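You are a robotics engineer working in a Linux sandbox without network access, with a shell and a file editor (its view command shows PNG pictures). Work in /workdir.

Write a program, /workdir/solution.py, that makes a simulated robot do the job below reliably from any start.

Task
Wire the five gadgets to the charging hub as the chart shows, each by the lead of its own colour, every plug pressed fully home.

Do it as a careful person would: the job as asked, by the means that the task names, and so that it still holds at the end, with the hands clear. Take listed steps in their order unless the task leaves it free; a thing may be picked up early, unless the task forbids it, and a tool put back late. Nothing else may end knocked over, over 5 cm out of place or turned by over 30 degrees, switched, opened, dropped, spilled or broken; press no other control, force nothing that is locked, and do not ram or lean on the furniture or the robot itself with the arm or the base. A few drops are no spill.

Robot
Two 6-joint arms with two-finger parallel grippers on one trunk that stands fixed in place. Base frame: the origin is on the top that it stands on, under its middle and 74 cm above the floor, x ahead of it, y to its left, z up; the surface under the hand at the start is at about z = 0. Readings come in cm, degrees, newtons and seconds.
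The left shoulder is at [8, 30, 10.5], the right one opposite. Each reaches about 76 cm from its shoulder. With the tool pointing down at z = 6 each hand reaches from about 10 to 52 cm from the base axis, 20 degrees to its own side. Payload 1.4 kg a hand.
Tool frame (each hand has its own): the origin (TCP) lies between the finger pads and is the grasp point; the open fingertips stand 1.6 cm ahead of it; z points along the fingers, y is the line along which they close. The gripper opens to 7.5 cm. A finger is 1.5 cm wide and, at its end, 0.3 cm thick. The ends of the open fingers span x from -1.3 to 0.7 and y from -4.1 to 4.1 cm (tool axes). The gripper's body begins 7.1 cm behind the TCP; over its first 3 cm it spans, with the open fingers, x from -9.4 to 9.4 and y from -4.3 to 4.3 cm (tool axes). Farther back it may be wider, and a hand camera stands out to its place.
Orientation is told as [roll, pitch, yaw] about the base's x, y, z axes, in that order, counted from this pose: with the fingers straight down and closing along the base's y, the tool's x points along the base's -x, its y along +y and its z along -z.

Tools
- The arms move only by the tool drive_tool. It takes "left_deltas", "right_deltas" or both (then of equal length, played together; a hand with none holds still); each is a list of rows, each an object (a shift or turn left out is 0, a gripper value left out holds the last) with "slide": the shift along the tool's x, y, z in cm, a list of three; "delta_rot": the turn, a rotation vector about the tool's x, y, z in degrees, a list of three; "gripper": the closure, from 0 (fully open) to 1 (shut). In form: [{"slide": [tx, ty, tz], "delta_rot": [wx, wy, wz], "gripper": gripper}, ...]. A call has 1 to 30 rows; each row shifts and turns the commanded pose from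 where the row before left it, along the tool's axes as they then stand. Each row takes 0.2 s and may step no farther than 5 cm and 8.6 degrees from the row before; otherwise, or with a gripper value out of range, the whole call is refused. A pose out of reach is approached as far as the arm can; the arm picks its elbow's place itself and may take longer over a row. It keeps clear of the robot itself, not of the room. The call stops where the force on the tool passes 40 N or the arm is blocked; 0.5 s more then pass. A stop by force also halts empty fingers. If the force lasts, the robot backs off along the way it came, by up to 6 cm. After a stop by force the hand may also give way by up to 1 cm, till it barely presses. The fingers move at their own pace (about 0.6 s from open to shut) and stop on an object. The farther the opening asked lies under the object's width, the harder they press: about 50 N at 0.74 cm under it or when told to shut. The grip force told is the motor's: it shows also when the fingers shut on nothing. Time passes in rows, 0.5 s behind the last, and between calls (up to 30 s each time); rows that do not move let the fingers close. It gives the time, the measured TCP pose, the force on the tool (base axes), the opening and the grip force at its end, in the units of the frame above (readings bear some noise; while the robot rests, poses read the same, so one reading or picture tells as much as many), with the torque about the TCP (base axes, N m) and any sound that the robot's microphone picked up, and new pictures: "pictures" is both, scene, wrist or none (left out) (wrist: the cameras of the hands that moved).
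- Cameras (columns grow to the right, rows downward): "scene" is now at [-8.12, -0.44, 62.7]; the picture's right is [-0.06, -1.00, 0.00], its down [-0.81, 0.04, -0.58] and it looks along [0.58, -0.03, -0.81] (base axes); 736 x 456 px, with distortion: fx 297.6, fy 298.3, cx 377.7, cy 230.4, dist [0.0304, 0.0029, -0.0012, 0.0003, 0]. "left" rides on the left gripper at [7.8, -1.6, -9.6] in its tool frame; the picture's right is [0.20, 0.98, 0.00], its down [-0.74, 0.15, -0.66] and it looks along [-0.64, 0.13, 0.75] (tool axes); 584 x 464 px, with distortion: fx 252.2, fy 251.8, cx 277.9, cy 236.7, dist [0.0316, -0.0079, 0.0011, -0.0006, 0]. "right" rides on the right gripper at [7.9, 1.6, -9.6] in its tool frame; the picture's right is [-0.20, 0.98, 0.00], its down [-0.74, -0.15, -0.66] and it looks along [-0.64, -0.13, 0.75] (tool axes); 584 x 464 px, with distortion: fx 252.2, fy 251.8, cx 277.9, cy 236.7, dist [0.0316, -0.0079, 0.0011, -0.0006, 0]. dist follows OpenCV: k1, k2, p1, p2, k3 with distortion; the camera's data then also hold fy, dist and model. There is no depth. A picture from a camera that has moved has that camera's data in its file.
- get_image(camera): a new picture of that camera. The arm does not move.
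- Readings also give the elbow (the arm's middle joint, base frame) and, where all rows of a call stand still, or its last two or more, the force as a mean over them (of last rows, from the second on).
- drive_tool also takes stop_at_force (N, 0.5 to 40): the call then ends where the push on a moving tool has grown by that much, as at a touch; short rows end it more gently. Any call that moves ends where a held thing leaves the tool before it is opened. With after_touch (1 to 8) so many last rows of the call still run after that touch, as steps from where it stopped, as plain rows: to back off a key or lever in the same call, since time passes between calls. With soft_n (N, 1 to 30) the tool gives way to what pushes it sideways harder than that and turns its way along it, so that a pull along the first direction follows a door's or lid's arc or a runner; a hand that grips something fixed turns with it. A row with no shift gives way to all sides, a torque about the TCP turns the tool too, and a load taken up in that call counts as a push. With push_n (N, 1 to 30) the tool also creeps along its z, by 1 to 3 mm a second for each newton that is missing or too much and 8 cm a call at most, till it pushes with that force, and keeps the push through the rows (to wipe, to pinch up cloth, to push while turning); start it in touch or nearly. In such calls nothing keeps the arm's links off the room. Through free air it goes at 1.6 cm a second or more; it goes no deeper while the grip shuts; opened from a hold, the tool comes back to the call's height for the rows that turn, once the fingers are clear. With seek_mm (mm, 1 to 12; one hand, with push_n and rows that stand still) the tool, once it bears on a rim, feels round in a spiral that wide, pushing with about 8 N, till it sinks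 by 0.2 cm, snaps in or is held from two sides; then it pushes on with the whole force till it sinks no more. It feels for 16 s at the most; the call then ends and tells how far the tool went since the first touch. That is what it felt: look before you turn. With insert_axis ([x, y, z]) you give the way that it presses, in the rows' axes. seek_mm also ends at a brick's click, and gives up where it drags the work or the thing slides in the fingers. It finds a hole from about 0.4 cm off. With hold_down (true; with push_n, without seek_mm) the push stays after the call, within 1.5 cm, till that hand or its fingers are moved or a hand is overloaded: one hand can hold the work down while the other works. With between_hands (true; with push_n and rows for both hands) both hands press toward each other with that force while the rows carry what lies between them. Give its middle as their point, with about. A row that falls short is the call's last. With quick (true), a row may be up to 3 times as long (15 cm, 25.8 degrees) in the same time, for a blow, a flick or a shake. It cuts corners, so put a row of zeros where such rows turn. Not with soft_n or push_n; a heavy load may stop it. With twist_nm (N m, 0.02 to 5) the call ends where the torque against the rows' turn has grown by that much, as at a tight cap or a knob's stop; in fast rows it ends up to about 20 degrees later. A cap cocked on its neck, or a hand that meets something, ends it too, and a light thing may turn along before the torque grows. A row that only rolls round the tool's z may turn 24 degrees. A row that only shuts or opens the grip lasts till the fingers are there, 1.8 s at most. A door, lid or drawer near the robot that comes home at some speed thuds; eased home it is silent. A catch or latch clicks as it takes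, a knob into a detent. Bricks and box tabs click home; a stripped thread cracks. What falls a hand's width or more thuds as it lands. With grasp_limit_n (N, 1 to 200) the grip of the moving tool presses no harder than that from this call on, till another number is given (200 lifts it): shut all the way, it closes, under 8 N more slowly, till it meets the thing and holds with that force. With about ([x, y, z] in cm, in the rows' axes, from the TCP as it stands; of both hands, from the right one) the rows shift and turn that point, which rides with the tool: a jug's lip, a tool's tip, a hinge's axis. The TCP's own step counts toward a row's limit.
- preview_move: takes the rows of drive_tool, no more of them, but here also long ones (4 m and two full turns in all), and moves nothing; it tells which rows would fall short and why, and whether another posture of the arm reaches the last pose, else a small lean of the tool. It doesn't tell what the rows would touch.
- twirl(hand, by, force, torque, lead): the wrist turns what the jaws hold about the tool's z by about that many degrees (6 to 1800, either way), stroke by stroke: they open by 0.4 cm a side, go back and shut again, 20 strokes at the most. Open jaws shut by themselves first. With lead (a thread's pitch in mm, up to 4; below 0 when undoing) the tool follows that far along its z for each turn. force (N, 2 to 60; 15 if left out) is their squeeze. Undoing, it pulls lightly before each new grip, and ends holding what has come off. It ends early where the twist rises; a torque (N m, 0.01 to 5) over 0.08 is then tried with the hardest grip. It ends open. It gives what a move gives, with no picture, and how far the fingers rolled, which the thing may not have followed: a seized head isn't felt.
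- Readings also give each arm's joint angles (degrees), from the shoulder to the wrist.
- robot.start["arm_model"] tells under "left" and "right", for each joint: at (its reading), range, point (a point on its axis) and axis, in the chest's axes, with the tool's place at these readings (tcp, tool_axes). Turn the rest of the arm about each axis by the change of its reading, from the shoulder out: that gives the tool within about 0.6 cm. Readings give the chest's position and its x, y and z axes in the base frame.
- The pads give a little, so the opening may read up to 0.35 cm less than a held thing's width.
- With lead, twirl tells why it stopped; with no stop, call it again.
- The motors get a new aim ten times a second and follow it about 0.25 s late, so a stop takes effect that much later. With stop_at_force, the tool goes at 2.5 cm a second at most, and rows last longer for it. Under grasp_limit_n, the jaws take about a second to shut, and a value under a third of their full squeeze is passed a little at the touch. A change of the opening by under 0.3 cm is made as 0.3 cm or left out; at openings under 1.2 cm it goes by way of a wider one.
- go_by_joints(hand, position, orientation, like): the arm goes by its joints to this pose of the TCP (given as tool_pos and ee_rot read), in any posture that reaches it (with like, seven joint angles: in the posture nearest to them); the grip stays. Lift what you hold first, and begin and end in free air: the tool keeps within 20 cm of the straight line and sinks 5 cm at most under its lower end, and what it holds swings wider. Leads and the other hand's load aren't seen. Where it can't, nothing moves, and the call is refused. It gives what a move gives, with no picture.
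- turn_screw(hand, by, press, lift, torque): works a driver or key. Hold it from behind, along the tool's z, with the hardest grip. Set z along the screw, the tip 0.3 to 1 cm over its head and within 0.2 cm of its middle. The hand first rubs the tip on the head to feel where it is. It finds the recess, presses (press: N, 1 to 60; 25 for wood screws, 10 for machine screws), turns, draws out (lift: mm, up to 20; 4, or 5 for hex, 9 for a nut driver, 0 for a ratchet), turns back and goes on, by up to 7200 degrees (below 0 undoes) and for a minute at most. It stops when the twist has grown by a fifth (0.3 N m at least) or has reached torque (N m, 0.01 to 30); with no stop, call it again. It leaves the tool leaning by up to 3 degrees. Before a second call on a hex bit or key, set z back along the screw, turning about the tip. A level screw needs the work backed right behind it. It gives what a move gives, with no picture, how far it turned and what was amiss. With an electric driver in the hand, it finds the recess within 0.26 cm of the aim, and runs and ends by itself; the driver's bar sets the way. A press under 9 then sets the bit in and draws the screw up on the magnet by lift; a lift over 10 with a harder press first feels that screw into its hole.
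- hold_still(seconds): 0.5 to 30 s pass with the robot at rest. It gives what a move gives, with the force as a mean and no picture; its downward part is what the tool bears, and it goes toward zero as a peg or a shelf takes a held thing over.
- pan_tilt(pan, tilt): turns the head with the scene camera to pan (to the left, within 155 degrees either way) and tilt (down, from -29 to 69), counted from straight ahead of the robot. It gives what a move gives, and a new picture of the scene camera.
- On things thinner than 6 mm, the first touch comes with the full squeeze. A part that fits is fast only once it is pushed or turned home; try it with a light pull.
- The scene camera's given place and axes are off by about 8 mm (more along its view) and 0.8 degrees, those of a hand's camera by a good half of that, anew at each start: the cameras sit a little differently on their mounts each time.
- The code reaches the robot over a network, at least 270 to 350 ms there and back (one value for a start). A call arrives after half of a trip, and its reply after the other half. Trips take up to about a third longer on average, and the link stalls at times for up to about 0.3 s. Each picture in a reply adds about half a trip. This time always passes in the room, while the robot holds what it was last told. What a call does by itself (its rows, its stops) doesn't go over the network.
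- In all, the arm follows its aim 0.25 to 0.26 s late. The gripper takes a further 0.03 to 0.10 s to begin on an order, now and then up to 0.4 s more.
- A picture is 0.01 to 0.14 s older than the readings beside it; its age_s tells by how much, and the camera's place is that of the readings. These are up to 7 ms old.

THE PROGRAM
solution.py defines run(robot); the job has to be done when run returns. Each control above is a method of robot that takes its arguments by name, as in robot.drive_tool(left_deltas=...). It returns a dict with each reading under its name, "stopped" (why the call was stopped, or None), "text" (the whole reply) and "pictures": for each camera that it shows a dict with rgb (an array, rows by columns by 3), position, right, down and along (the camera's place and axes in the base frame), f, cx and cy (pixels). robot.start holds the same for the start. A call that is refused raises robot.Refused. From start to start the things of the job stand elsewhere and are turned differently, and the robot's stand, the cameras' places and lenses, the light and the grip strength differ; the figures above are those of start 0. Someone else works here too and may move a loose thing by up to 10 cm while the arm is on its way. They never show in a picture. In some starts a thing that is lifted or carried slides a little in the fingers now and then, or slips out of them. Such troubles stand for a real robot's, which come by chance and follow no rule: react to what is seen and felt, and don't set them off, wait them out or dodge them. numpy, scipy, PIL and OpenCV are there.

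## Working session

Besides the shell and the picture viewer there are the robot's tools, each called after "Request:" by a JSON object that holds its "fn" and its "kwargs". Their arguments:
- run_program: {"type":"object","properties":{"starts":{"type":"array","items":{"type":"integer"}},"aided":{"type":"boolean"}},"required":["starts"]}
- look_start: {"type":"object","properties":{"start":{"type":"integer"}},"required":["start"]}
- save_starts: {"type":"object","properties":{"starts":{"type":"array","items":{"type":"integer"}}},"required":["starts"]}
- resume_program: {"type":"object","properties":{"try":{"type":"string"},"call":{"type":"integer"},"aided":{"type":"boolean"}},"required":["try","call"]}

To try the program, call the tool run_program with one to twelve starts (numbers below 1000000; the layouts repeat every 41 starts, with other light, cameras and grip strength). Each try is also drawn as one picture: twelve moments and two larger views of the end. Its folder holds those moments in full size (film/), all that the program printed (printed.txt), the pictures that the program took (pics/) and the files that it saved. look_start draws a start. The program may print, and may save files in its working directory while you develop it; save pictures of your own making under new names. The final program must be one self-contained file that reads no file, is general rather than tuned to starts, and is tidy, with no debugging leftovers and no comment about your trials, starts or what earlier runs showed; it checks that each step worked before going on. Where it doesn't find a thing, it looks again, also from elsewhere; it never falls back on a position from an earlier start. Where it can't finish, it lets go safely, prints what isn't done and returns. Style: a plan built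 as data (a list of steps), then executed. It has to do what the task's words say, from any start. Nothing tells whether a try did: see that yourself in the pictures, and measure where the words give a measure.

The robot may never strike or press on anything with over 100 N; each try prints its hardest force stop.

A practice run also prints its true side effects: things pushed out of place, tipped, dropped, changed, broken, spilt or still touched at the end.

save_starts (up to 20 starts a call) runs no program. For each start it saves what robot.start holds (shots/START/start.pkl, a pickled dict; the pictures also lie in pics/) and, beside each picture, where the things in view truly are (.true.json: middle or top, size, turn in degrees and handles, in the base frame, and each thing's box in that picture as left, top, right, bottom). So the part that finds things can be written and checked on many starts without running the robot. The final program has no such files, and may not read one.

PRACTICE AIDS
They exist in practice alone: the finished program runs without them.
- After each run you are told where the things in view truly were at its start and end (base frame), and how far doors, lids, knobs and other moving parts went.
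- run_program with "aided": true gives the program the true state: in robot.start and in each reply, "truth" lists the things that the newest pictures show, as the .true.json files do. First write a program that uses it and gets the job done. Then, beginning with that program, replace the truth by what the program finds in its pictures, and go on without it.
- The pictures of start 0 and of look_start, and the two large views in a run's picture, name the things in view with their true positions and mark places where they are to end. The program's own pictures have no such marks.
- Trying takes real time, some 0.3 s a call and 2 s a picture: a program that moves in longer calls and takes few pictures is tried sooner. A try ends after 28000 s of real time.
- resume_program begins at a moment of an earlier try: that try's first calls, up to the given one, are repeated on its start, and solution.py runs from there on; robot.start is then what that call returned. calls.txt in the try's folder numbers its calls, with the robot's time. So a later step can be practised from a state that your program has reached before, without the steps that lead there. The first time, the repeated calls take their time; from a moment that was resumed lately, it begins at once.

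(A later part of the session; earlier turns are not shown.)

Request:
{"fn": "run_program", "kwargs": {"starts": [719067,622417,109745,871403,633926,942432,461433,195708,776262,237607,95421,489213]}}

```text
start 719067: the program ran to its end; ended at 1349 s after 518 calls; force stops 0; side effects: none; picture: runs/064_start719067/film.png
truly, at the start (base frame, cm): red lead middle [29.7, 34.3, 0.2]; red wide plug middle [28.4, 44.7, 0.5], turned 37.0 degrees; red small plug middle [31.9, 47.4, 0.6], turned 37.0 degrees; blue lead middle [33.8, 14.8, 0.2]; blue wide plug middle [29.1, 23.7, 0.5], turned 15.0 degrees; blue small plug middle [33.4, 24.7, 0.5], turned 15.0 degrees; white lead middle [33.1, -3.1, 0.2]; white wide plug middle [28.6, 5.8, 0.5], turned 17.0 degrees; white small plug middle [32.9, 7.0, 0.5], turned 17.0 degrees; yellow lead middle [16.8, -36.3, 0.2]; yellow wide plug middle [22.7, -23.5, 0.5], turned -34.0 degrees; yellow small plug middle [26.4, -26.0, 0.6], turned -34.0 degrees; green lead middle [30.9, -33.4, 0.2]; green wide plug middle [32.3, -18.4, 0.5], turned -14.0 degrees; green small plug middle [36.5, -19.6, 0.5], turned -14.0 degrees; emergency lantern middle [45.7, -23.9, 7.5], turned -94.0 degrees
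truly, at the end (base frame, cm): red lead middle [34.2, 17.5, 1.5]; red wide plug middle [42.0, 4.5, 2.9], turned -91.0 degrees; red small plug middle [44.2, 30.9, 2.8], turned -89.0 degrees; blue lead middle [33.2, 15.5, 1.4]; blue wide plug middle [42.0, 11.7, 2.8], turned -91.0 degrees; blue small plug middle [41.5, 20.4, 2.8], turned -89.0 degrees; white lead middle [33.2, -7.4, 1.5]; white wide plug middle [42.0, -2.7, 2.8], turned -90.0 degrees; white small plug middle [43.4, -11.6, 2.8], turned -90.0 degrees; yellow lead middle [31.0, -7.9, 1.3]; yellow wide plug middle [42.0, 8.1, 2.8], turned -90.0 degrees; yellow small plug middle [42.0, -23.8, 2.8], turned -90.0 degrees; green lead middle [30.5, -17.2, 1.0]; green wide plug middle [42.0, 0.8, 2.8], turned -86.0 degrees; green small plug middle [41.2, -35.3, 2.8], turned -93.0 degrees
All five gadgets are wired to the hub.

start 622417: the program ran to its end; ended at 2521 s after 1071 calls; force stops 0; side effects: none; picture: runs/064_start622417/film.png
truly, at the start (base frame, cm): red lead middle [27.4, 52.7, 0.5]; red wide plug middle [33.3, 64.7, 0.5], turned -36.0 degrees; red small plug middle [36.9, 62.1, 0.6], turned -36.0 degrees; blue lead middle [29.0, 46.3, 0.2]; blue small plug middle [36.5, 52.8, 0.5], turned -37.0 degrees; white lead middle [26.0, 13.4, 0.2]; white wide plug middle [24.2, 23.1, 0.5], turned 4.0 degrees; white small plug middle [28.6, 23.2, 0.5], turned 4.0 degrees; yellow lead middle [13.2, -5.8, 0.2]; yellow wide plug middle [15.3, 8.1, 0.5], turned -18.0 degrees; yellow small plug middle [19.5, 6.7, 0.6], turned -18.0 degrees; green lead middle [26.3, -3.5, 0.2]; green wide plug middle [29.4, 11.2, 0.5], turned -20.0 degrees; green small plug middle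 [33.5, 9.5, 0.5], turned -20.0 degrees; battery pack middle [46.2, 41.0, 6.9], turned -83.0 degrees; towel middle [36.1, -39.3, 1.3], its own corners [[26.4, -27.3, 0.9], [22.1, -47.6, 0.9], [48.7, -50.3, 0.5], [46.6, -27.3, 0.4]], 46% lying open
truly, at the end (base frame, cm): red lead middle [35.5, 38.4, 1.7]; red wide plug middle [42.0, 24.5, 2.8], turned -91.0 degrees; red small plug middle [44.2, 52.6, 2.8], turned -89.0 degrees; blue lead middle [33.1, 36.8, 1.6]; blue wide plug middle [42.0, 31.7, 2.8], turned -91.0 degrees; blue small plug middle [41.5, 41.1, 2.8], turned -89.0 degrees; white lead middle [33.3, 12.3, 1.4]; white wide plug middle [42.0, 17.3, 2.8], turned -89.0 degrees; white small plug middle [43.5, 7.9, 2.8], turned -90.0 degrees; yellow lead middle [33.1, 12.5, 1.8]; yellow wide plug middle [42.0, 28.1, 2.9], turned 90.0 degrees; yellow small plug middle [41.7, -3.7, 2.8], turned 87.0 degrees; green lead middle [30.6, 3.1, 0.8]; green wide plug middle [42.0, 20.9, 2.8], turned -89.0 degrees; green small plug middle [41.2, -15.4, 2.8], turned -94.0 degrees
Could not plug the yellow lead into the emergency lantern: the yellow plug lies otherwise than it seemed.
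Could not plug the yellow lead into the emergency lantern: a cord lies over or against the yellow plug.
Could not plug the yellow lead into port 2: the yellow plug does not lie as it should.
Could not plug the yellow lead into port 2: no hand can get at the yellow plug for the hub.
Could not plug the yellow lead into port 2: the yellow plug does not lie as it should.
Could not plug the yellow lead into port 2: the yellow plug does not lie as it should.
Could not plug the yellow lead into port 2: the yellow plug does not lie as it should.
Could not plug the yellow lead into port 2: the yellow plug does not lie as it should.
Could not plug the yellow lead into port 2: the yellow plug does not lie as it should.
All five gadgets are wired to the hub.

start 109745: the program ran to its end; ended at 1316 s after 521 calls; force stops 0; side effects: none; picture: runs/064_start109745/film.png
truly, at the start (base frame, cm): red lead middle [25.9, 33.9, 0.2]; red wide plug middle [22.2, 45.7, 0.5], turned 28.0 degrees; red small plug middle [26.0, 47.8, 0.6], turned 28.0 degrees; blue lead middle [37.1, 46.9, 0.2]; blue wide plug middle [40.9, 56.2, 0.5], turned -35.0 degrees; blue small plug middle [44.4, 53.6, 0.5], turned -35.0 degrees; white lead middle [26.3, 11.7, 0.2]; white wide plug middle [27.0, 21.7, 0.5], turned -16.0 degrees; white small plug middle [31.2, 20.4, 0.5], turned -16.0 degrees; yellow lead middle [11.4, -1.8, 0.2]; yellow wide plug middle [10.6, 12.2, 0.5], turned -6.0 degrees; yellow small plug middle [15.0, 11.8, 0.6], turned -6.0 degrees; green lead middle [31.6, -10.7, 0.2]; green wide plug middle [30.5, 4.4, 0.5], turned -4.0 degrees; green small plug middle [34.9, 3.9, 0.5], turned -4.0 degrees; towel middle [36.1, -39.3, 1.3], its own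 corners [[26.4, -27.3, 0.9], [22.1, -47.6, 0.9], [48.7, -50.3, 0.5], [46.6, -27.3, 0.4]], 46% lying open
truly, at the end (base frame, cm): red lead middle [34.0, 37.5, 1.7]; red wide plug middle [42.0, 24.5, 2.9], turned -91.0 degrees; red small plug middle [44.2, 50.5, 2.8], turned -90.0 degrees; blue lead middle [33.2, 35.8, 1.3]; blue wide plug middle [42.0, 31.7, 2.8], turned -91.0 degrees; blue small plug middle [41.5, 40.4, 2.8], turned -88.0 degrees; white lead middle [33.3, 11.8, 1.5]; white wide plug middle [42.0, 17.3, 2.8], turned -90.0 degrees; white small plug middle [43.5, 7.9, 2.8], turned -90.0 degrees; yellow lead middle [30.7, 12.6, 1.3]; yellow wide plug middle [42.0, 28.1, 2.9], turned -90.0 degrees; yellow small plug middle [42.0, -2.7, 2.8], turned -90.0 degrees; green lead middle [30.4, 3.0, 1.0]; green wide plug middle [42.0, 20.9, 2.8], turned -90.0 degrees; green small plug middle [41.2, -15.0, 2.8], turned -91.0 degrees
All five gadgets are wired to the hub.

start 871403: the program ran to its end; ended at 1382 s after 528 calls; force stops 0; side effects: none; picture: runs/064_start871403/film.png
truly, at the start (base frame, cm): red lead middle [28.0, 26.2, 0.2]; red wide plug middle [32.2, 37.5, 0.5], turned -5.0 degrees; red small plug middle [36.6, 37.1, 0.6], turned -5.0 degrees; blue lead middle [30.8, 15.5, 0.2]; blue wide plug middle [30.6, 25.6, 0.5], turned -11.0 degrees; blue small plug middle [34.9, 24.7, 0.5], turned -11.0 degrees; white lead middle [17.0, -8.7, 0.2]; white wide plug middle [18.9, 1.2, 0.5], turned -24.0 degrees; white small plug middle [22.9, -0.6, 0.5], turned -24.0 degrees; yellow lead middle [22.7, -38.5, 0.3]; yellow wide plug middle [22.9, -24.5, 0.5], turned -10.0 degrees; yellow small plug middle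 [27.3, -25.2, 0.6], turned -10.0 degrees; green lead middle [31.1, -22.2, 0.2]; green wide plug middle [28.2, -7.4, 0.5], turned 3.0 degrees; green small plug middle [32.6, -7.3, 0.5], turned 3.0 degrees; emergency lantern middle [46.2, -23.7, 7.5], turned -96.0 degrees
truly, at the end (base frame, cm): red lead middle [34.6, 18.8, 1.5]; red wide plug middle [41.9, 4.6, 2.8], turned -92.0 degrees; red small plug middle [44.1, 33.3, 2.8], turned -88.0 degrees; blue lead middle [33.3, 16.8, 1.5]; blue wide plug middle [42.0, 11.7, 2.8], turned -91.0 degrees; blue small plug middle [41.5, 21.6, 2.8], turned -89.0 degrees; white lead middle [33.3, -8.5, 1.7]; white wide plug middle [42.0, -2.7, 2.8], turned -90.0 degrees; white small plug middle [43.5, -11.8, 2.8], turned -90.0 degrees; yellow lead middle [32.8, -8.0, 1.5]; yellow wide plug middle [42.0, 8.1, 2.8], turned -89.0 degrees; yellow small plug middle [41.9, -23.6, 2.8], turned -91.0 degrees; green lead middle [30.6, -17.7, 1.0]; green wide plug middle [42.0, 0.9, 2.8], turned -90.0 degrees; green small plug middle [41.2, -36.1, 2.8], turned -94.0 degrees
Could not plug the yellow lead into the emergency lantern: the yellow plug lies otherwise than it seemed.
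Could not plug the yellow lead into port 2: the yellow plug does not go into the hub.
Could not plug the yellow lead into port 2: a cord lies over or against the yellow plug.
All five gadgets are wired to the hub.

start 633926: the program ran to its end; ended at 1147 s after 449 calls; force stops 0; side effects: none; picture: runs/064_start633926/film.png
truly, at the start (base frame, cm): red lead middle [22.7, 18.3, 0.2]; red wide plug middle [13.5, 28.0, 0.5], turned 21.0 degrees; red small plug middle [17.6, 29.6, 0.6], turned 21.0 degrees; blue lead middle [36.8, 35.3, 0.2]; blue wide plug middle [40.5, 43.9, 0.5], turned -23.0 degrees; blue small plug middle [44.5, 42.0, 0.5], turned -23.0 degrees; white lead middle [20.5, -1.3, 0.2]; white wide plug middle [21.5, 8.8, 0.5], turned -18.0 degrees; white small plug middle [25.6, 7.2, 0.5], turned -18.0 degrees; yellow lead middle [28.8, -29.8, 0.2]; yellow wide plug middle [20.5, -18.4, 0.5], turned 27.0 degrees; yellow small plug middle [24.4, -16.4, 0.6], turned 27.0 degrees; green lead middle [37.3, -26.5, 0.2]; green wide plug middle [35.0, -11.8, 0.5], turned 3.0 degrees; green small plug middle [39.4, -11.7, 0.5], turned 3.0 degrees; pocket radio middle [42.3, 31.5, 4.3], turned -104.0 degrees
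truly, at the end (base frame, cm): red lead middle [33.3, 17.3, 1.8]; red wide plug middle [42.0, 4.5, 2.8], turned -90.0 degrees; red small plug middle [44.2, 31.1, 2.8], turned -89.0 degrees; blue lead middle [33.1, 16.3, 1.5]; blue wide plug middle [41.9, 11.7, 2.8], turned -91.0 degrees; blue small plug middle [41.5, 20.6, 2.8], turned -89.0 degrees; white lead middle [33.2, -7.8, 1.6]; white wide plug middle [42.0, -2.7, 2.8], turned -90.0 degrees; white small plug middle [43.5, -11.4, 2.8], turned -91.0 degrees; yellow lead middle [31.0, -8.2, 1.3]; yellow wide plug middle [42.0, 8.1, 2.9], turned -89.0 degrees; yellow small plug middle [42.0, -23.6, 2.8], turned -90.0 degrees; green lead middle [30.2, -17.0, 1.0]; green wide plug middle [41.9, 0.8, 2.8], turned -85.0 degrees; green small plug middle [41.2, -35.5, 2.8], turned -93.0 degrees
All five gadgets are wired to the hub.

start 942432: the program ran to its end; ended at 2141 s after 850 calls; force stops 3, the hardest at 54 N; side effects: gadget trap tipped; picture: runs/064_start942432/film.png
truly, at the start (base frame, cm): red lead middle [20.1, 18.8, 0.2]; red wide plug middle [14.4, 31.1, 0.5], turned 16.0 degrees; red small plug middle [18.6, 32.3, 0.6], turned 16.0 degrees; blue lead middle [31.6, 24.9, 0.2]; blue wide plug middle [27.6, 32.9, 0.5], turned 19.0 degrees; blue small plug middle [31.8, 34.2, 0.5], turned 19.0 degrees; white lead middle [27.3, 8.7, 0.2]; white wide plug middle [29.5, 18.5, 0.5], turned -25.0 degrees; white small plug middle [33.4, 16.6, 0.5], turned -25.0 degrees; yellow lead middle [26.0, -23.0, 0.3]; yellow wide plug middle [17.5, -11.8, 0.5], turned 26.0 degrees; yellow small plug middle [21.4, -9.8, 0.6], turned 30.0 degrees; green lead middle [25.5, -23.0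, 0.3]; green wide plug middle [31.7, -9.3, 0.5], turned -33.0 degrees; green small plug middle [35.4, -11.8, 0.5], turned -30.0 degrees; battery pack middle [42.2, 23.8, 6.9], turned -95.0 degrees
truly, at the end (base frame, cm): red lead middle [34.5, 20.4, 2.7]; red wide plug middle [42.0, 9.5, 2.8], turned -90.0 degrees; red small plug middle [44.2, 36.7, 2.8], turned -90.0 degrees; blue lead middle [34.1, 22.0, 1.7]; blue wide plug middle [42.0, 16.7, 2.8], turned -91.0 degrees; blue small plug middle [41.4, 25.5, 2.8], turned -87.0 degrees; white lead middle [33.2, -2.9, 1.6]; white wide plug middle [42.0, 2.3, 2.8], turned -89.0 degrees; white small plug middle [43.5, -7.0, 2.8], turned -91.0 degrees; yellow lead middle [30.9, -2.8, 1.3]; yellow wide plug middle [42.0, 13.1, 2.9], turned -89.0 degrees; yellow small plug middle [42.0, -18.6, 2.8], turned -90.0 degrees; green lead middle [27.5, -10.5, 0.6]; green wide plug middle [42.0, 5.9, 2.8], turned -88.0 degrees; green small plug middle [34.7, -30.8, 0.5], turned -118.0 degrees
Could not stand the gadgets against the rail: the right arm stopped: stopped in row 10 (right hand): the held thing left the tool; the commanded pose is now the measured one.
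Could not stand the gadgets against the rail: the mosquito trap was missed.
Could not stand the gadgets against the rail: the mosquito trap was missed.
Could not stand the gadgets against the rail: the mosquito trap was missed.
Could not plug the green lead into the mosquito trap: the mosquito trap is no longer where it was.
Could not plug the green lead into the mosquito trap: a cord lies over or against the green plug.
Could not plug the green lead into the mosquito trap: something holds the hand up.
Could not plug the green lead into the mosquito trap: a cord lies over or against the green plug.
Could not plug the green lead into the mosquito trap: the mosquito trap is no longer where it was.
Could not plug the green lead into the mosquito trap: the mosquito trap is no longer where it was.
Could not plug the green lead into the mosquito trap: the mosquito trap is no longer where it was.
Could not plug the green lead into the mosquito trap: the mosquito trap is no longer where it was.
Could not plug the green lead into the mosquito trap: the mosquito trap is no longer where it was.
Could not plug the green lead into the mosquito trap: the mosquito trap is no longer where it was.
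Could not plug the green lead into the mosquito trap: the mosquito trap is no longer where it was.
Could not plug the green lead into the mosquito trap: the mosquito trap is no longer where it was.
Could not plug the green lead into the mosquito trap: the mosquito trap is no longer where it was.
Could not plug the green lead into the mosquito trap: the mosquito trap is no longer where it was.
Could not plug the green lead into the mosquito trap: the mosquito trap is no longer where it was.
Could not plug the green lead into the mosquito trap: the mosquito trap is no longer where it was.
Not done: plug the green lead into the mosquito trap

start 461433: the program ran to its end; ended at 1485 s after 567 calls; force stops 0; side effects: none; picture: runs/064_start461433/film.png
truly, at the start (base frame, cm): red lead middle [16.0, 14.0, 0.2]; red wide plug middle [15.0, 27.5, 0.5], turned -5.0 degrees; red small plug middle [19.3, 27.2, 0.6], turned -5.0 degrees; blue lead middle [29.7, 17.9, 0.2]; blue wide plug middle [30.4, 28.0, 0.5], turned -17.0 degrees; blue small plug middle [34.6, 26.6, 0.5], turned -17.0 degrees; white lead middle [29.2, -12.4, 0.2]; white wide plug middle [23.9, -3.8, 0.5], turned 19.0 degrees; white small plug middle [28.1, -2.5, 0.5], turned 19.0 degrees; yellow lead middle [23.2, -41.4, 0.3]; yellow wide plug middle [22.5, -27.4, 0.5], turned -6.0 degrees; yellow small plug middle [26.9, -27.8, 0.6], turned -6.0 degrees; green lead middle [35.7, -19.6, 0.2]; green wide plug middle [34.9, -6.2, 0.5], turned 21.0 degrees; green small plug middle [39.0, -4.7, 0.5], turned 21.0 degrees; pocket radio middle [45.6, 21.2, 4.3], turned -74.0 degrees
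truly, at the end (base frame, cm): red lead middle [33.7, 12.8, 1.7]; red wide plug middle [42.0, -0.5, 2.8], turned -91.0 degrees; red small plug middle [44.2, 25.1, 2.8], turned -90.0 degrees; blue lead middle [33.3, 10.3, 1.6]; blue wide plug middle [42.0, 6.7, 2.8], turned -90.0 degrees; blue small plug middle [41.5, 15.5, 2.8], turned -90.0 degrees; white lead middle [33.3, -13.0, 1.5]; white wide plug middle [42.0, -7.7, 2.8], turned -89.0 degrees; white small plug middle [43.5, -16.7, 2.8], turned -90.0 degrees; yellow lead middle [30.8, -13.6, 1.1]; yellow wide plug middle [42.0, 3.1, 2.8], turned -89.0 degrees; yellow small plug middle [42.0, -28.0, 2.8], turned -91.0 degrees; green lead middle [31.2, -19.9, 1.3]; green wide plug middle [42.0, -4.1, 2.8], turned -89.0 degrees; green small plug middle [41.2, -39.6, 2.8], turned -93.0 degrees
Could not stand the gadgets against the rail: the left arm stopped: stopped in row 3 (left hand): the held thing left the tool; the commanded pose is now the measured one.
Could not plug the yellow lead into the emergency lantern: a cord lies over or against the yellow plug.
All five gadgets are wired to the hub.

start 195708: the program ran to its end; ended at 1211 s after 454 calls; force stops 0; side effects: none; picture: runs/064_start195708/film.png
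truly, at the start (base frame, cm): red lead middle [25.1, 23.3, 0.2]; red wide plug middle [18.3, 35.1, 0.5], turned 21.0 degrees; red small plug middle [22.4, 36.7, 0.6], turned 21.0 degrees; blue lead middle [36.2, 29.9, 0.2]; blue wide plug middle [33.2, 37.5, 0.5], turned 38.0 degrees; blue small plug middle [36.7, 40.1, 0.5], turned 38.0 degrees; white lead middle [23.5, -11.8, 0.2]; white wide plug middle [17.9, -3.4, 0.5], turned 22.0 degrees; white small plug middle [22.1, -1.9, 0.5], turned 21.0 degrees; yellow lead middle [23.5, -27.1, 0.3]; yellow wide plug middle [20.1, -13.4, 0.5], turned 6.0 degrees; yellow small plug middle [24.5, -13.1, 0.6], turned 4.0 degrees; green lead middle [37.4, -12.3, 0.2]; green wide plug middle [32.1, 0.5, 0.5], turned 33.0 degrees; green small plug middle [35.8, 2.9, 0.5], turned 33.0 degrees; pocket radio middle [40.6, 26.2, 4.3], turned -85.0 degrees
truly, at the end (base frame, cm): red lead middle [40.2, 10.2, 3.3]; red wide plug middle [42.0, 4.4, 2.8], turned -87.0 degrees; red small plug middle [43.7, 29.8, 2.8], turned -84.0 degrees; blue lead middle [33.3, 15.6, 1.4]; blue wide plug middle [42.0, 11.7, 2.8], turned -90.0 degrees; blue small plug middle [41.5, 20.5, 2.8], turned -89.0 degrees; white lead middle [33.3, -8.7, 1.6]; white wide plug middle [42.0, -2.6, 2.8], turned -93.0 degrees; white small plug middle [43.5, -13.7, 2.8], turned -90.0 degrees; yellow lead middle [31.0, -8.1, 1.2]; yellow wide plug middle [42.0, 8.1, 2.8], turned -88.0 degrees; yellow small plug middle [42.0, -24.1, 2.8], turned -91.0 degrees; green lead middle [30.7, -17.1, 1.0]; green wide plug middle [42.0, 0.9, 2.8], turned -90.0 degrees; green small plug middle [41.2, -36.0, 2.8], turned -90.0 degrees
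All five gadgets are wired to the hub.

start 776262: the program ran to its end; ended at 2626 s after 993 calls; force stops 1, the hardest at 44 N; side effects: gadget lantern tipped; picture: runs/064_start776262/film.png
truly, at the start (base frame, cm): red lead middle [29.7, 34.3, 0.2]; red wide plug middle [28.4, 44.7, 0.5], turned 37.0 degrees; red small plug middle [31.9, 47.4, 0.6], turned 37.0 degrees; blue lead middle [33.8, 14.8, 0.2]; blue wide plug middle [29.1, 23.7, 0.5], turned 15.0 degrees; blue small plug middle [33.4, 24.7, 0.5], turned 15.0 degrees; white lead middle [33.1, -3.1, 0.2]; white wide plug middle [28.6, 5.8, 0.5], turned 17.0 degrees; white small plug middle [32.9, 7.0, 0.5], turned 17.0 degrees; yellow lead middle [16.8, -36.3, 0.2]; yellow wide plug middle [22.7, -23.5, 0.5], turned -34.0 degrees; yellow small plug middle [26.4, -26.0, 0.6], turned -34.0 degrees; green lead middle [30.9, -33.4, 0.2]; green wide plug middle [32.3, -18.4, 0.5], turned -14.0 degrees; green small plug middle [36.5, -19.6, 0.5], turned -14.0 degrees; emergency lantern middle [45.7, -23.9, 7.5], turned -94.0 degrees
truly, at the end (base frame, cm): red lead middle [33.9, 17.4, 1.7]; red wide plug middle [42.0, 4.5, 2.8], turned -91.0 degrees; red small plug middle [44.2, 30.8, 2.8], turned -89.0 degrees; blue lead middle [33.3, 15.3, 1.4]; blue wide plug middle [42.0, 11.7, 2.8], turned -91.0 degrees; blue small plug middle [41.5, 20.4, 2.8], turned -90.0 degrees; white lead middle [33.4, -4.5, 1.4]; white wide plug middle [42.0, -2.7, 2.8], turned -90.0 degrees; white small plug middle [42.7, -11.3, 2.8], turned -100.0 degrees; yellow lead middle [24.6, 3.8, 4.6]; yellow wide plug middle [42.0, 8.1, 2.9], turned -90.0 degrees; yellow small plug middle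 [24.2, -8.6, 10.0], turned -106.0 degrees; green lead middle [30.4, -10.0, 5.4]; green wide plug middle [42.0, 0.9, 2.8], turned -90.0 degrees; green small plug middle [39.8, -29.3, 2.8], turned -99.0 degrees
Could not plug the yellow lead into the emergency lantern: a cord lies over or against the yellow plug.
Could not plug the yellow lead into the emergency lantern: the yellow plug does not go into the emergency lantern.
Could not plug the yellow lead into the emergency lantern: no hand can get at the yellow plug for the gadget.
Could not plug the yellow lead into the emergency lantern: no arm gets at the gadget's socket for the yellow lead.
Could not plug the yellow lead into the emergency lantern: no arm gets at the gadget's socket for the yellow lead.
Could not plug the yellow lead into the emergency lantern: no arm gets at the gadget's socket for the yellow lead.
Could not plug the yellow lead into the emergency lantern: no arm gets at the gadget's socket for the yellow lead.
Could not plug the yellow lead into the emergency lantern: no arm gets at the gadget's socket for the yellow lead.
Could not stand the gadgets against the rail: the right arm has no free way.
Could not stand the gadgets against the rail: the right arm has no free way.
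Could not stand the gadgets against the rail: the right arm has no free way.
Could not stand the gadgets against the rail: the right arm has no free way.
Could not plug the yellow lead into the emergency lantern: no arm gets at the gadget's socket for the yellow lead.
Could not plug the yellow lead into the emergency lantern: no arm gets at the gadget's socket for the yellow lead.
Could not plug the yellow lead into the emergency lantern: no arm gets at the gadget's socket for the yellow lead.
Could not plug the yellow lead into the emergency lantern: no arm gets at the gadget's socket for the yellow lead.
Could not stand the gadgets against the rail: the right arm has no free way.
Could not stand the gadgets against the rail: the right arm has no free way.
Could not stand the gadgets against the rail: the right arm has no free way.
Could not stand the gadgets against the rail: the right arm has no free way.
Could not plug the yellow lead into the emergency lantern: no arm gets at the gadget's socket for the yellow lead.
Could not plug the yellow lead into the emergency lantern: no arm gets at the gadget's socket for the yellow lead.
Could not plug the yellow lead into the emergency lantern: no arm gets at the gadget's socket for the yellow lead.
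Could not plug the yellow lead into the emergency lantern: no arm gets at the gadget's socket for the yellow lead.
Not done: plug the yellow lead into the emergency lantern

start 237607: the program ran to its end; ended at 1170 s after 447 calls; force stops 0; side effects: none; picture: runs/064_start237607/film.png
truly, at the start (base frame, cm): red lead middle [9.9, 54.0, 0.2]; red wide plug middle [13.4, 67.1, 0.5], turned -24.0 degrees; red small plug middle [17.4, 65.3, 0.6], turned -24.0 degrees; blue lead middle [32.2, 57.3, 0.3]; blue wide plug middle [29.9, 64.1, 0.5], turned 4.0 degrees; blue small plug middle [34.3, 64.3, 0.5], turned 4.0 degrees; white lead middle [27.7, 44.3, 0.2]; white wide plug middle [27.0, 52.1, 0.5], turned 24.0 degrees; white small plug middle [31.0, 53.8, 0.5], turned 24.0 degrees; yellow lead middle [15.0, 16.1, 0.2]; yellow wide plug middle [13.2, 30.1, 0.5], turned -2.0 degrees; yellow small plug middle [17.6, 30.0, 0.6], turned -2.0 degrees; green lead middle [30.4, 24.1, 0.2]; green wide plug middle [28.5, 39.0, 0.5], turned -1.0 degrees; green small plug middle [32.9, 38.8, 0.5], turned -1.0 degrees; wifi router middle [42.0, 28.7, 7.3], turned -77.0 degrees
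truly, at the end (base frame, cm): red lead middle [37.9, 57.0, 1.4]; red wide plug middle [42.0, 44.5, 2.9], turned -90.0 degrees; red small plug middle [44.2, 74.0, 2.8], turned -89.0 degrees; blue lead middle [36.1, 57.9, 2.2]; blue wide plug middle [42.0, 51.7, 2.8], turned -90.0 degrees; blue small plug middle [41.5, 60.9, 2.8], turned -89.0 degrees; white lead middle [33.8, 35.1, 1.6]; white wide plug middle [42.0, 37.3, 2.9], turned -90.0 degrees; white small plug middle [43.5, 28.5, 2.8], turned -89.0 degrees; yellow lead middle [30.8, 32.3, 1.4]; yellow wide plug middle [42.0, 48.1, 2.9], turned -90.0 degrees; yellow small plug middle [42.0, 16.8, 2.8], turned -90.0 degrees; green lead middle [30.0, 23.5, 1.0]; green wide plug middle [42.0, 40.9, 2.8], turned -88.0 degrees; green small plug middle [41.2, 5.7, 2.8], turned -92.0 degrees
All five gadgets are wired to the hub.

start 95421: the program ran to its end; ended at 1492 s after 571 calls; force stops 0; side effects: none; picture: runs/064_start95421/film.png
truly, at the start (base frame, cm): red lead middle [28.0, 13.5, 0.2]; red wide plug middle [19.7, 24.3, 0.5], turned 28.0 degrees; red small plug middle [23.6, 26.4, 0.6], turned 28.0 degrees; blue lead middle [41.2, 23.4, 0.2]; blue wide plug middle [41.4, 33.5, 0.5], turned -14.0 degrees; blue small plug middle [45.6, 32.4, 0.5], turned -14.0 degrees; white lead middle [17.9, -12.1, 0.2]; white wide plug middle [20.1, -2.3, 0.5], turned -25.0 degrees; white small plug middle [24.0, -4.3, 0.5], turned -25.0 degrees; yellow lead middle [19.3, -40.6, 0.2]; yellow wide plug middle [17.5, -26.7, 0.5], turned -2.0 degrees; yellow small plug middle [21.9, -26.8, 0.6], turned -2.0 degrees; green lead middle [38.3, -33.0, 0.2]; green wide plug middle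 [42.9, -22.7, 0.5], turned 19.0 degrees; green small plug middle [47.1, -21.4, 0.5], turned 19.0 degrees; emergency lantern middle [46.9, -32.4, 7.5], turned -82.0 degrees
truly, at the end (base frame, cm): red lead middle [33.8, 8.0, 1.6]; red wide plug middle [42.0, -5.5, 2.8], turned -90.0 degrees; red small plug middle [44.2, 20.3, 2.8], turned -90.0 degrees; blue lead middle [33.3, 6.7, 1.4]; blue wide plug middle [42.0, 1.7, 2.8], turned -90.0 degrees; blue small plug middle [41.5, 10.7, 2.8], turned -90.0 degrees; white lead middle [33.2, -17.9, 1.5]; white wide plug middle [41.9, -12.7, 2.8], turned -90.0 degrees; white small plug middle [43.4, -21.7, 2.8], turned -90.0 degrees; yellow lead middle [30.6, -17.2, 1.1]; yellow wide plug middle [42.0, -1.9, 2.8], turned -90.0 degrees; yellow small plug middle [42.0, -32.3, 2.7], turned -90.0 degrees; green lead middle [38.4, -25.8, 1.1]; green wide plug middle [42.0, -9.1, 2.8], turned -90.0 degrees; green small plug middle [41.2, -46.0, 2.8], turned -91.0 degrees
Could not stand the gadgets against the rail: the battery pack was missed.
Could not stand the gadgets against the rail: the left arm stopped: stopped in row 6 (left hand): the held thing left the tool; the commanded pose is now the measured one.
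Could not stand the gadgets against the rail: the right arm stopped: stopped in row 4 (right hand): the held thing left the tool; the commanded pose is now the measured one.
Could not plug the blue lead into the battery pack: no hand can get at the blue plug for the gadget.
Could not plug the blue lead into the battery pack: no hand can get at the blue plug for the gadget.
Could not plug the blue lead into the battery pack: no hand can get at the blue plug for the gadget.
Could not plug the blue lead into the battery pack: no hand can get at the blue plug for the gadget.
Could not plug the blue lead into port 1: the blue plug lies otherwise than it seemed.
All five gadgets are wired to the hub.

start 489213: the program ran to its end; ended at 1112 s after 417 calls; force stops 0; side effects: none; picture: runs/064_start489213/film.png
truly, at the start (base frame, cm): red lead middle [9.7, 54.9, 0.2]; red wide plug middle [12.1, 68.3, 0.5], turned -19.0 degrees; red small plug middle [16.3, 66.8, 0.6], turned -19.0 degrees; blue lead middle [35.6, 73.6, 0.2]; blue wide plug middle [39.0, 83.1, 0.5], turned -32.0 degrees; blue small plug middle [42.7, 80.6, 0.5], turned -32.0 degrees; white lead middle [27.5, 40.5, 0.2]; white wide plug middle [27.8, 50.6, 0.5], turned -14.0 degrees; white small plug middle [32.1, 49.4, 0.5], turned -14.0 degrees; yellow lead middle [19.4, 14.4, 0.2]; yellow wide plug middle [13.7, 27.2, 0.5], turned 15.0 degrees; yellow small plug middle [18.0, 28.4, 0.6], turned 15.0 degrees; green lead middle [36.4, 10.0, 0.2]; green wide plug middle [36.3, 22.6, 0.5], turned 29.0 degrees; green small plug middle [40.2, 24.6, 0.5], turned 29.0 degrees; wifi router middle [47.6, 27.4, 7.3], turned -91.0 degrees
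truly, at the end (base frame, cm): red lead middle [34.8, 54.0, 2.7]; red wide plug middle [42.0, 44.5, 2.8], turned -90.0 degrees; red small plug middle [44.2, 69.9, 2.8], turned -90.0 degrees; blue lead middle [33.5, 55.2, 1.6]; blue wide plug middle [42.0, 51.7, 2.8], turned -91.0 degrees; blue small plug middle [41.5, 60.7, 2.8], turned -88.0 degrees; white lead middle [33.3, 31.4, 1.5]; white wide plug middle [42.0, 37.3, 2.8], turned -90.0 degrees; white small plug middle [43.5, 27.2, 2.8], turned -90.0 degrees; yellow lead middle [30.9, 32.1, 1.2]; yellow wide plug middle [42.0, 48.1, 2.9], turned -90.0 degrees; yellow small plug middle [42.0, 16.4, 2.8], turned -90.0 degrees; green lead middle [30.6, 24.7, 1.0]; green wide plug middle [42.0, 40.9, 2.8], turned -89.0 degrees; green small plug middle [41.2, 5.4, 2.8], turned -91.0 degrees
Could not plug the white lead into port 5: a cord lies over or against the white plug.
All five gadgets are wired to the hub.
```

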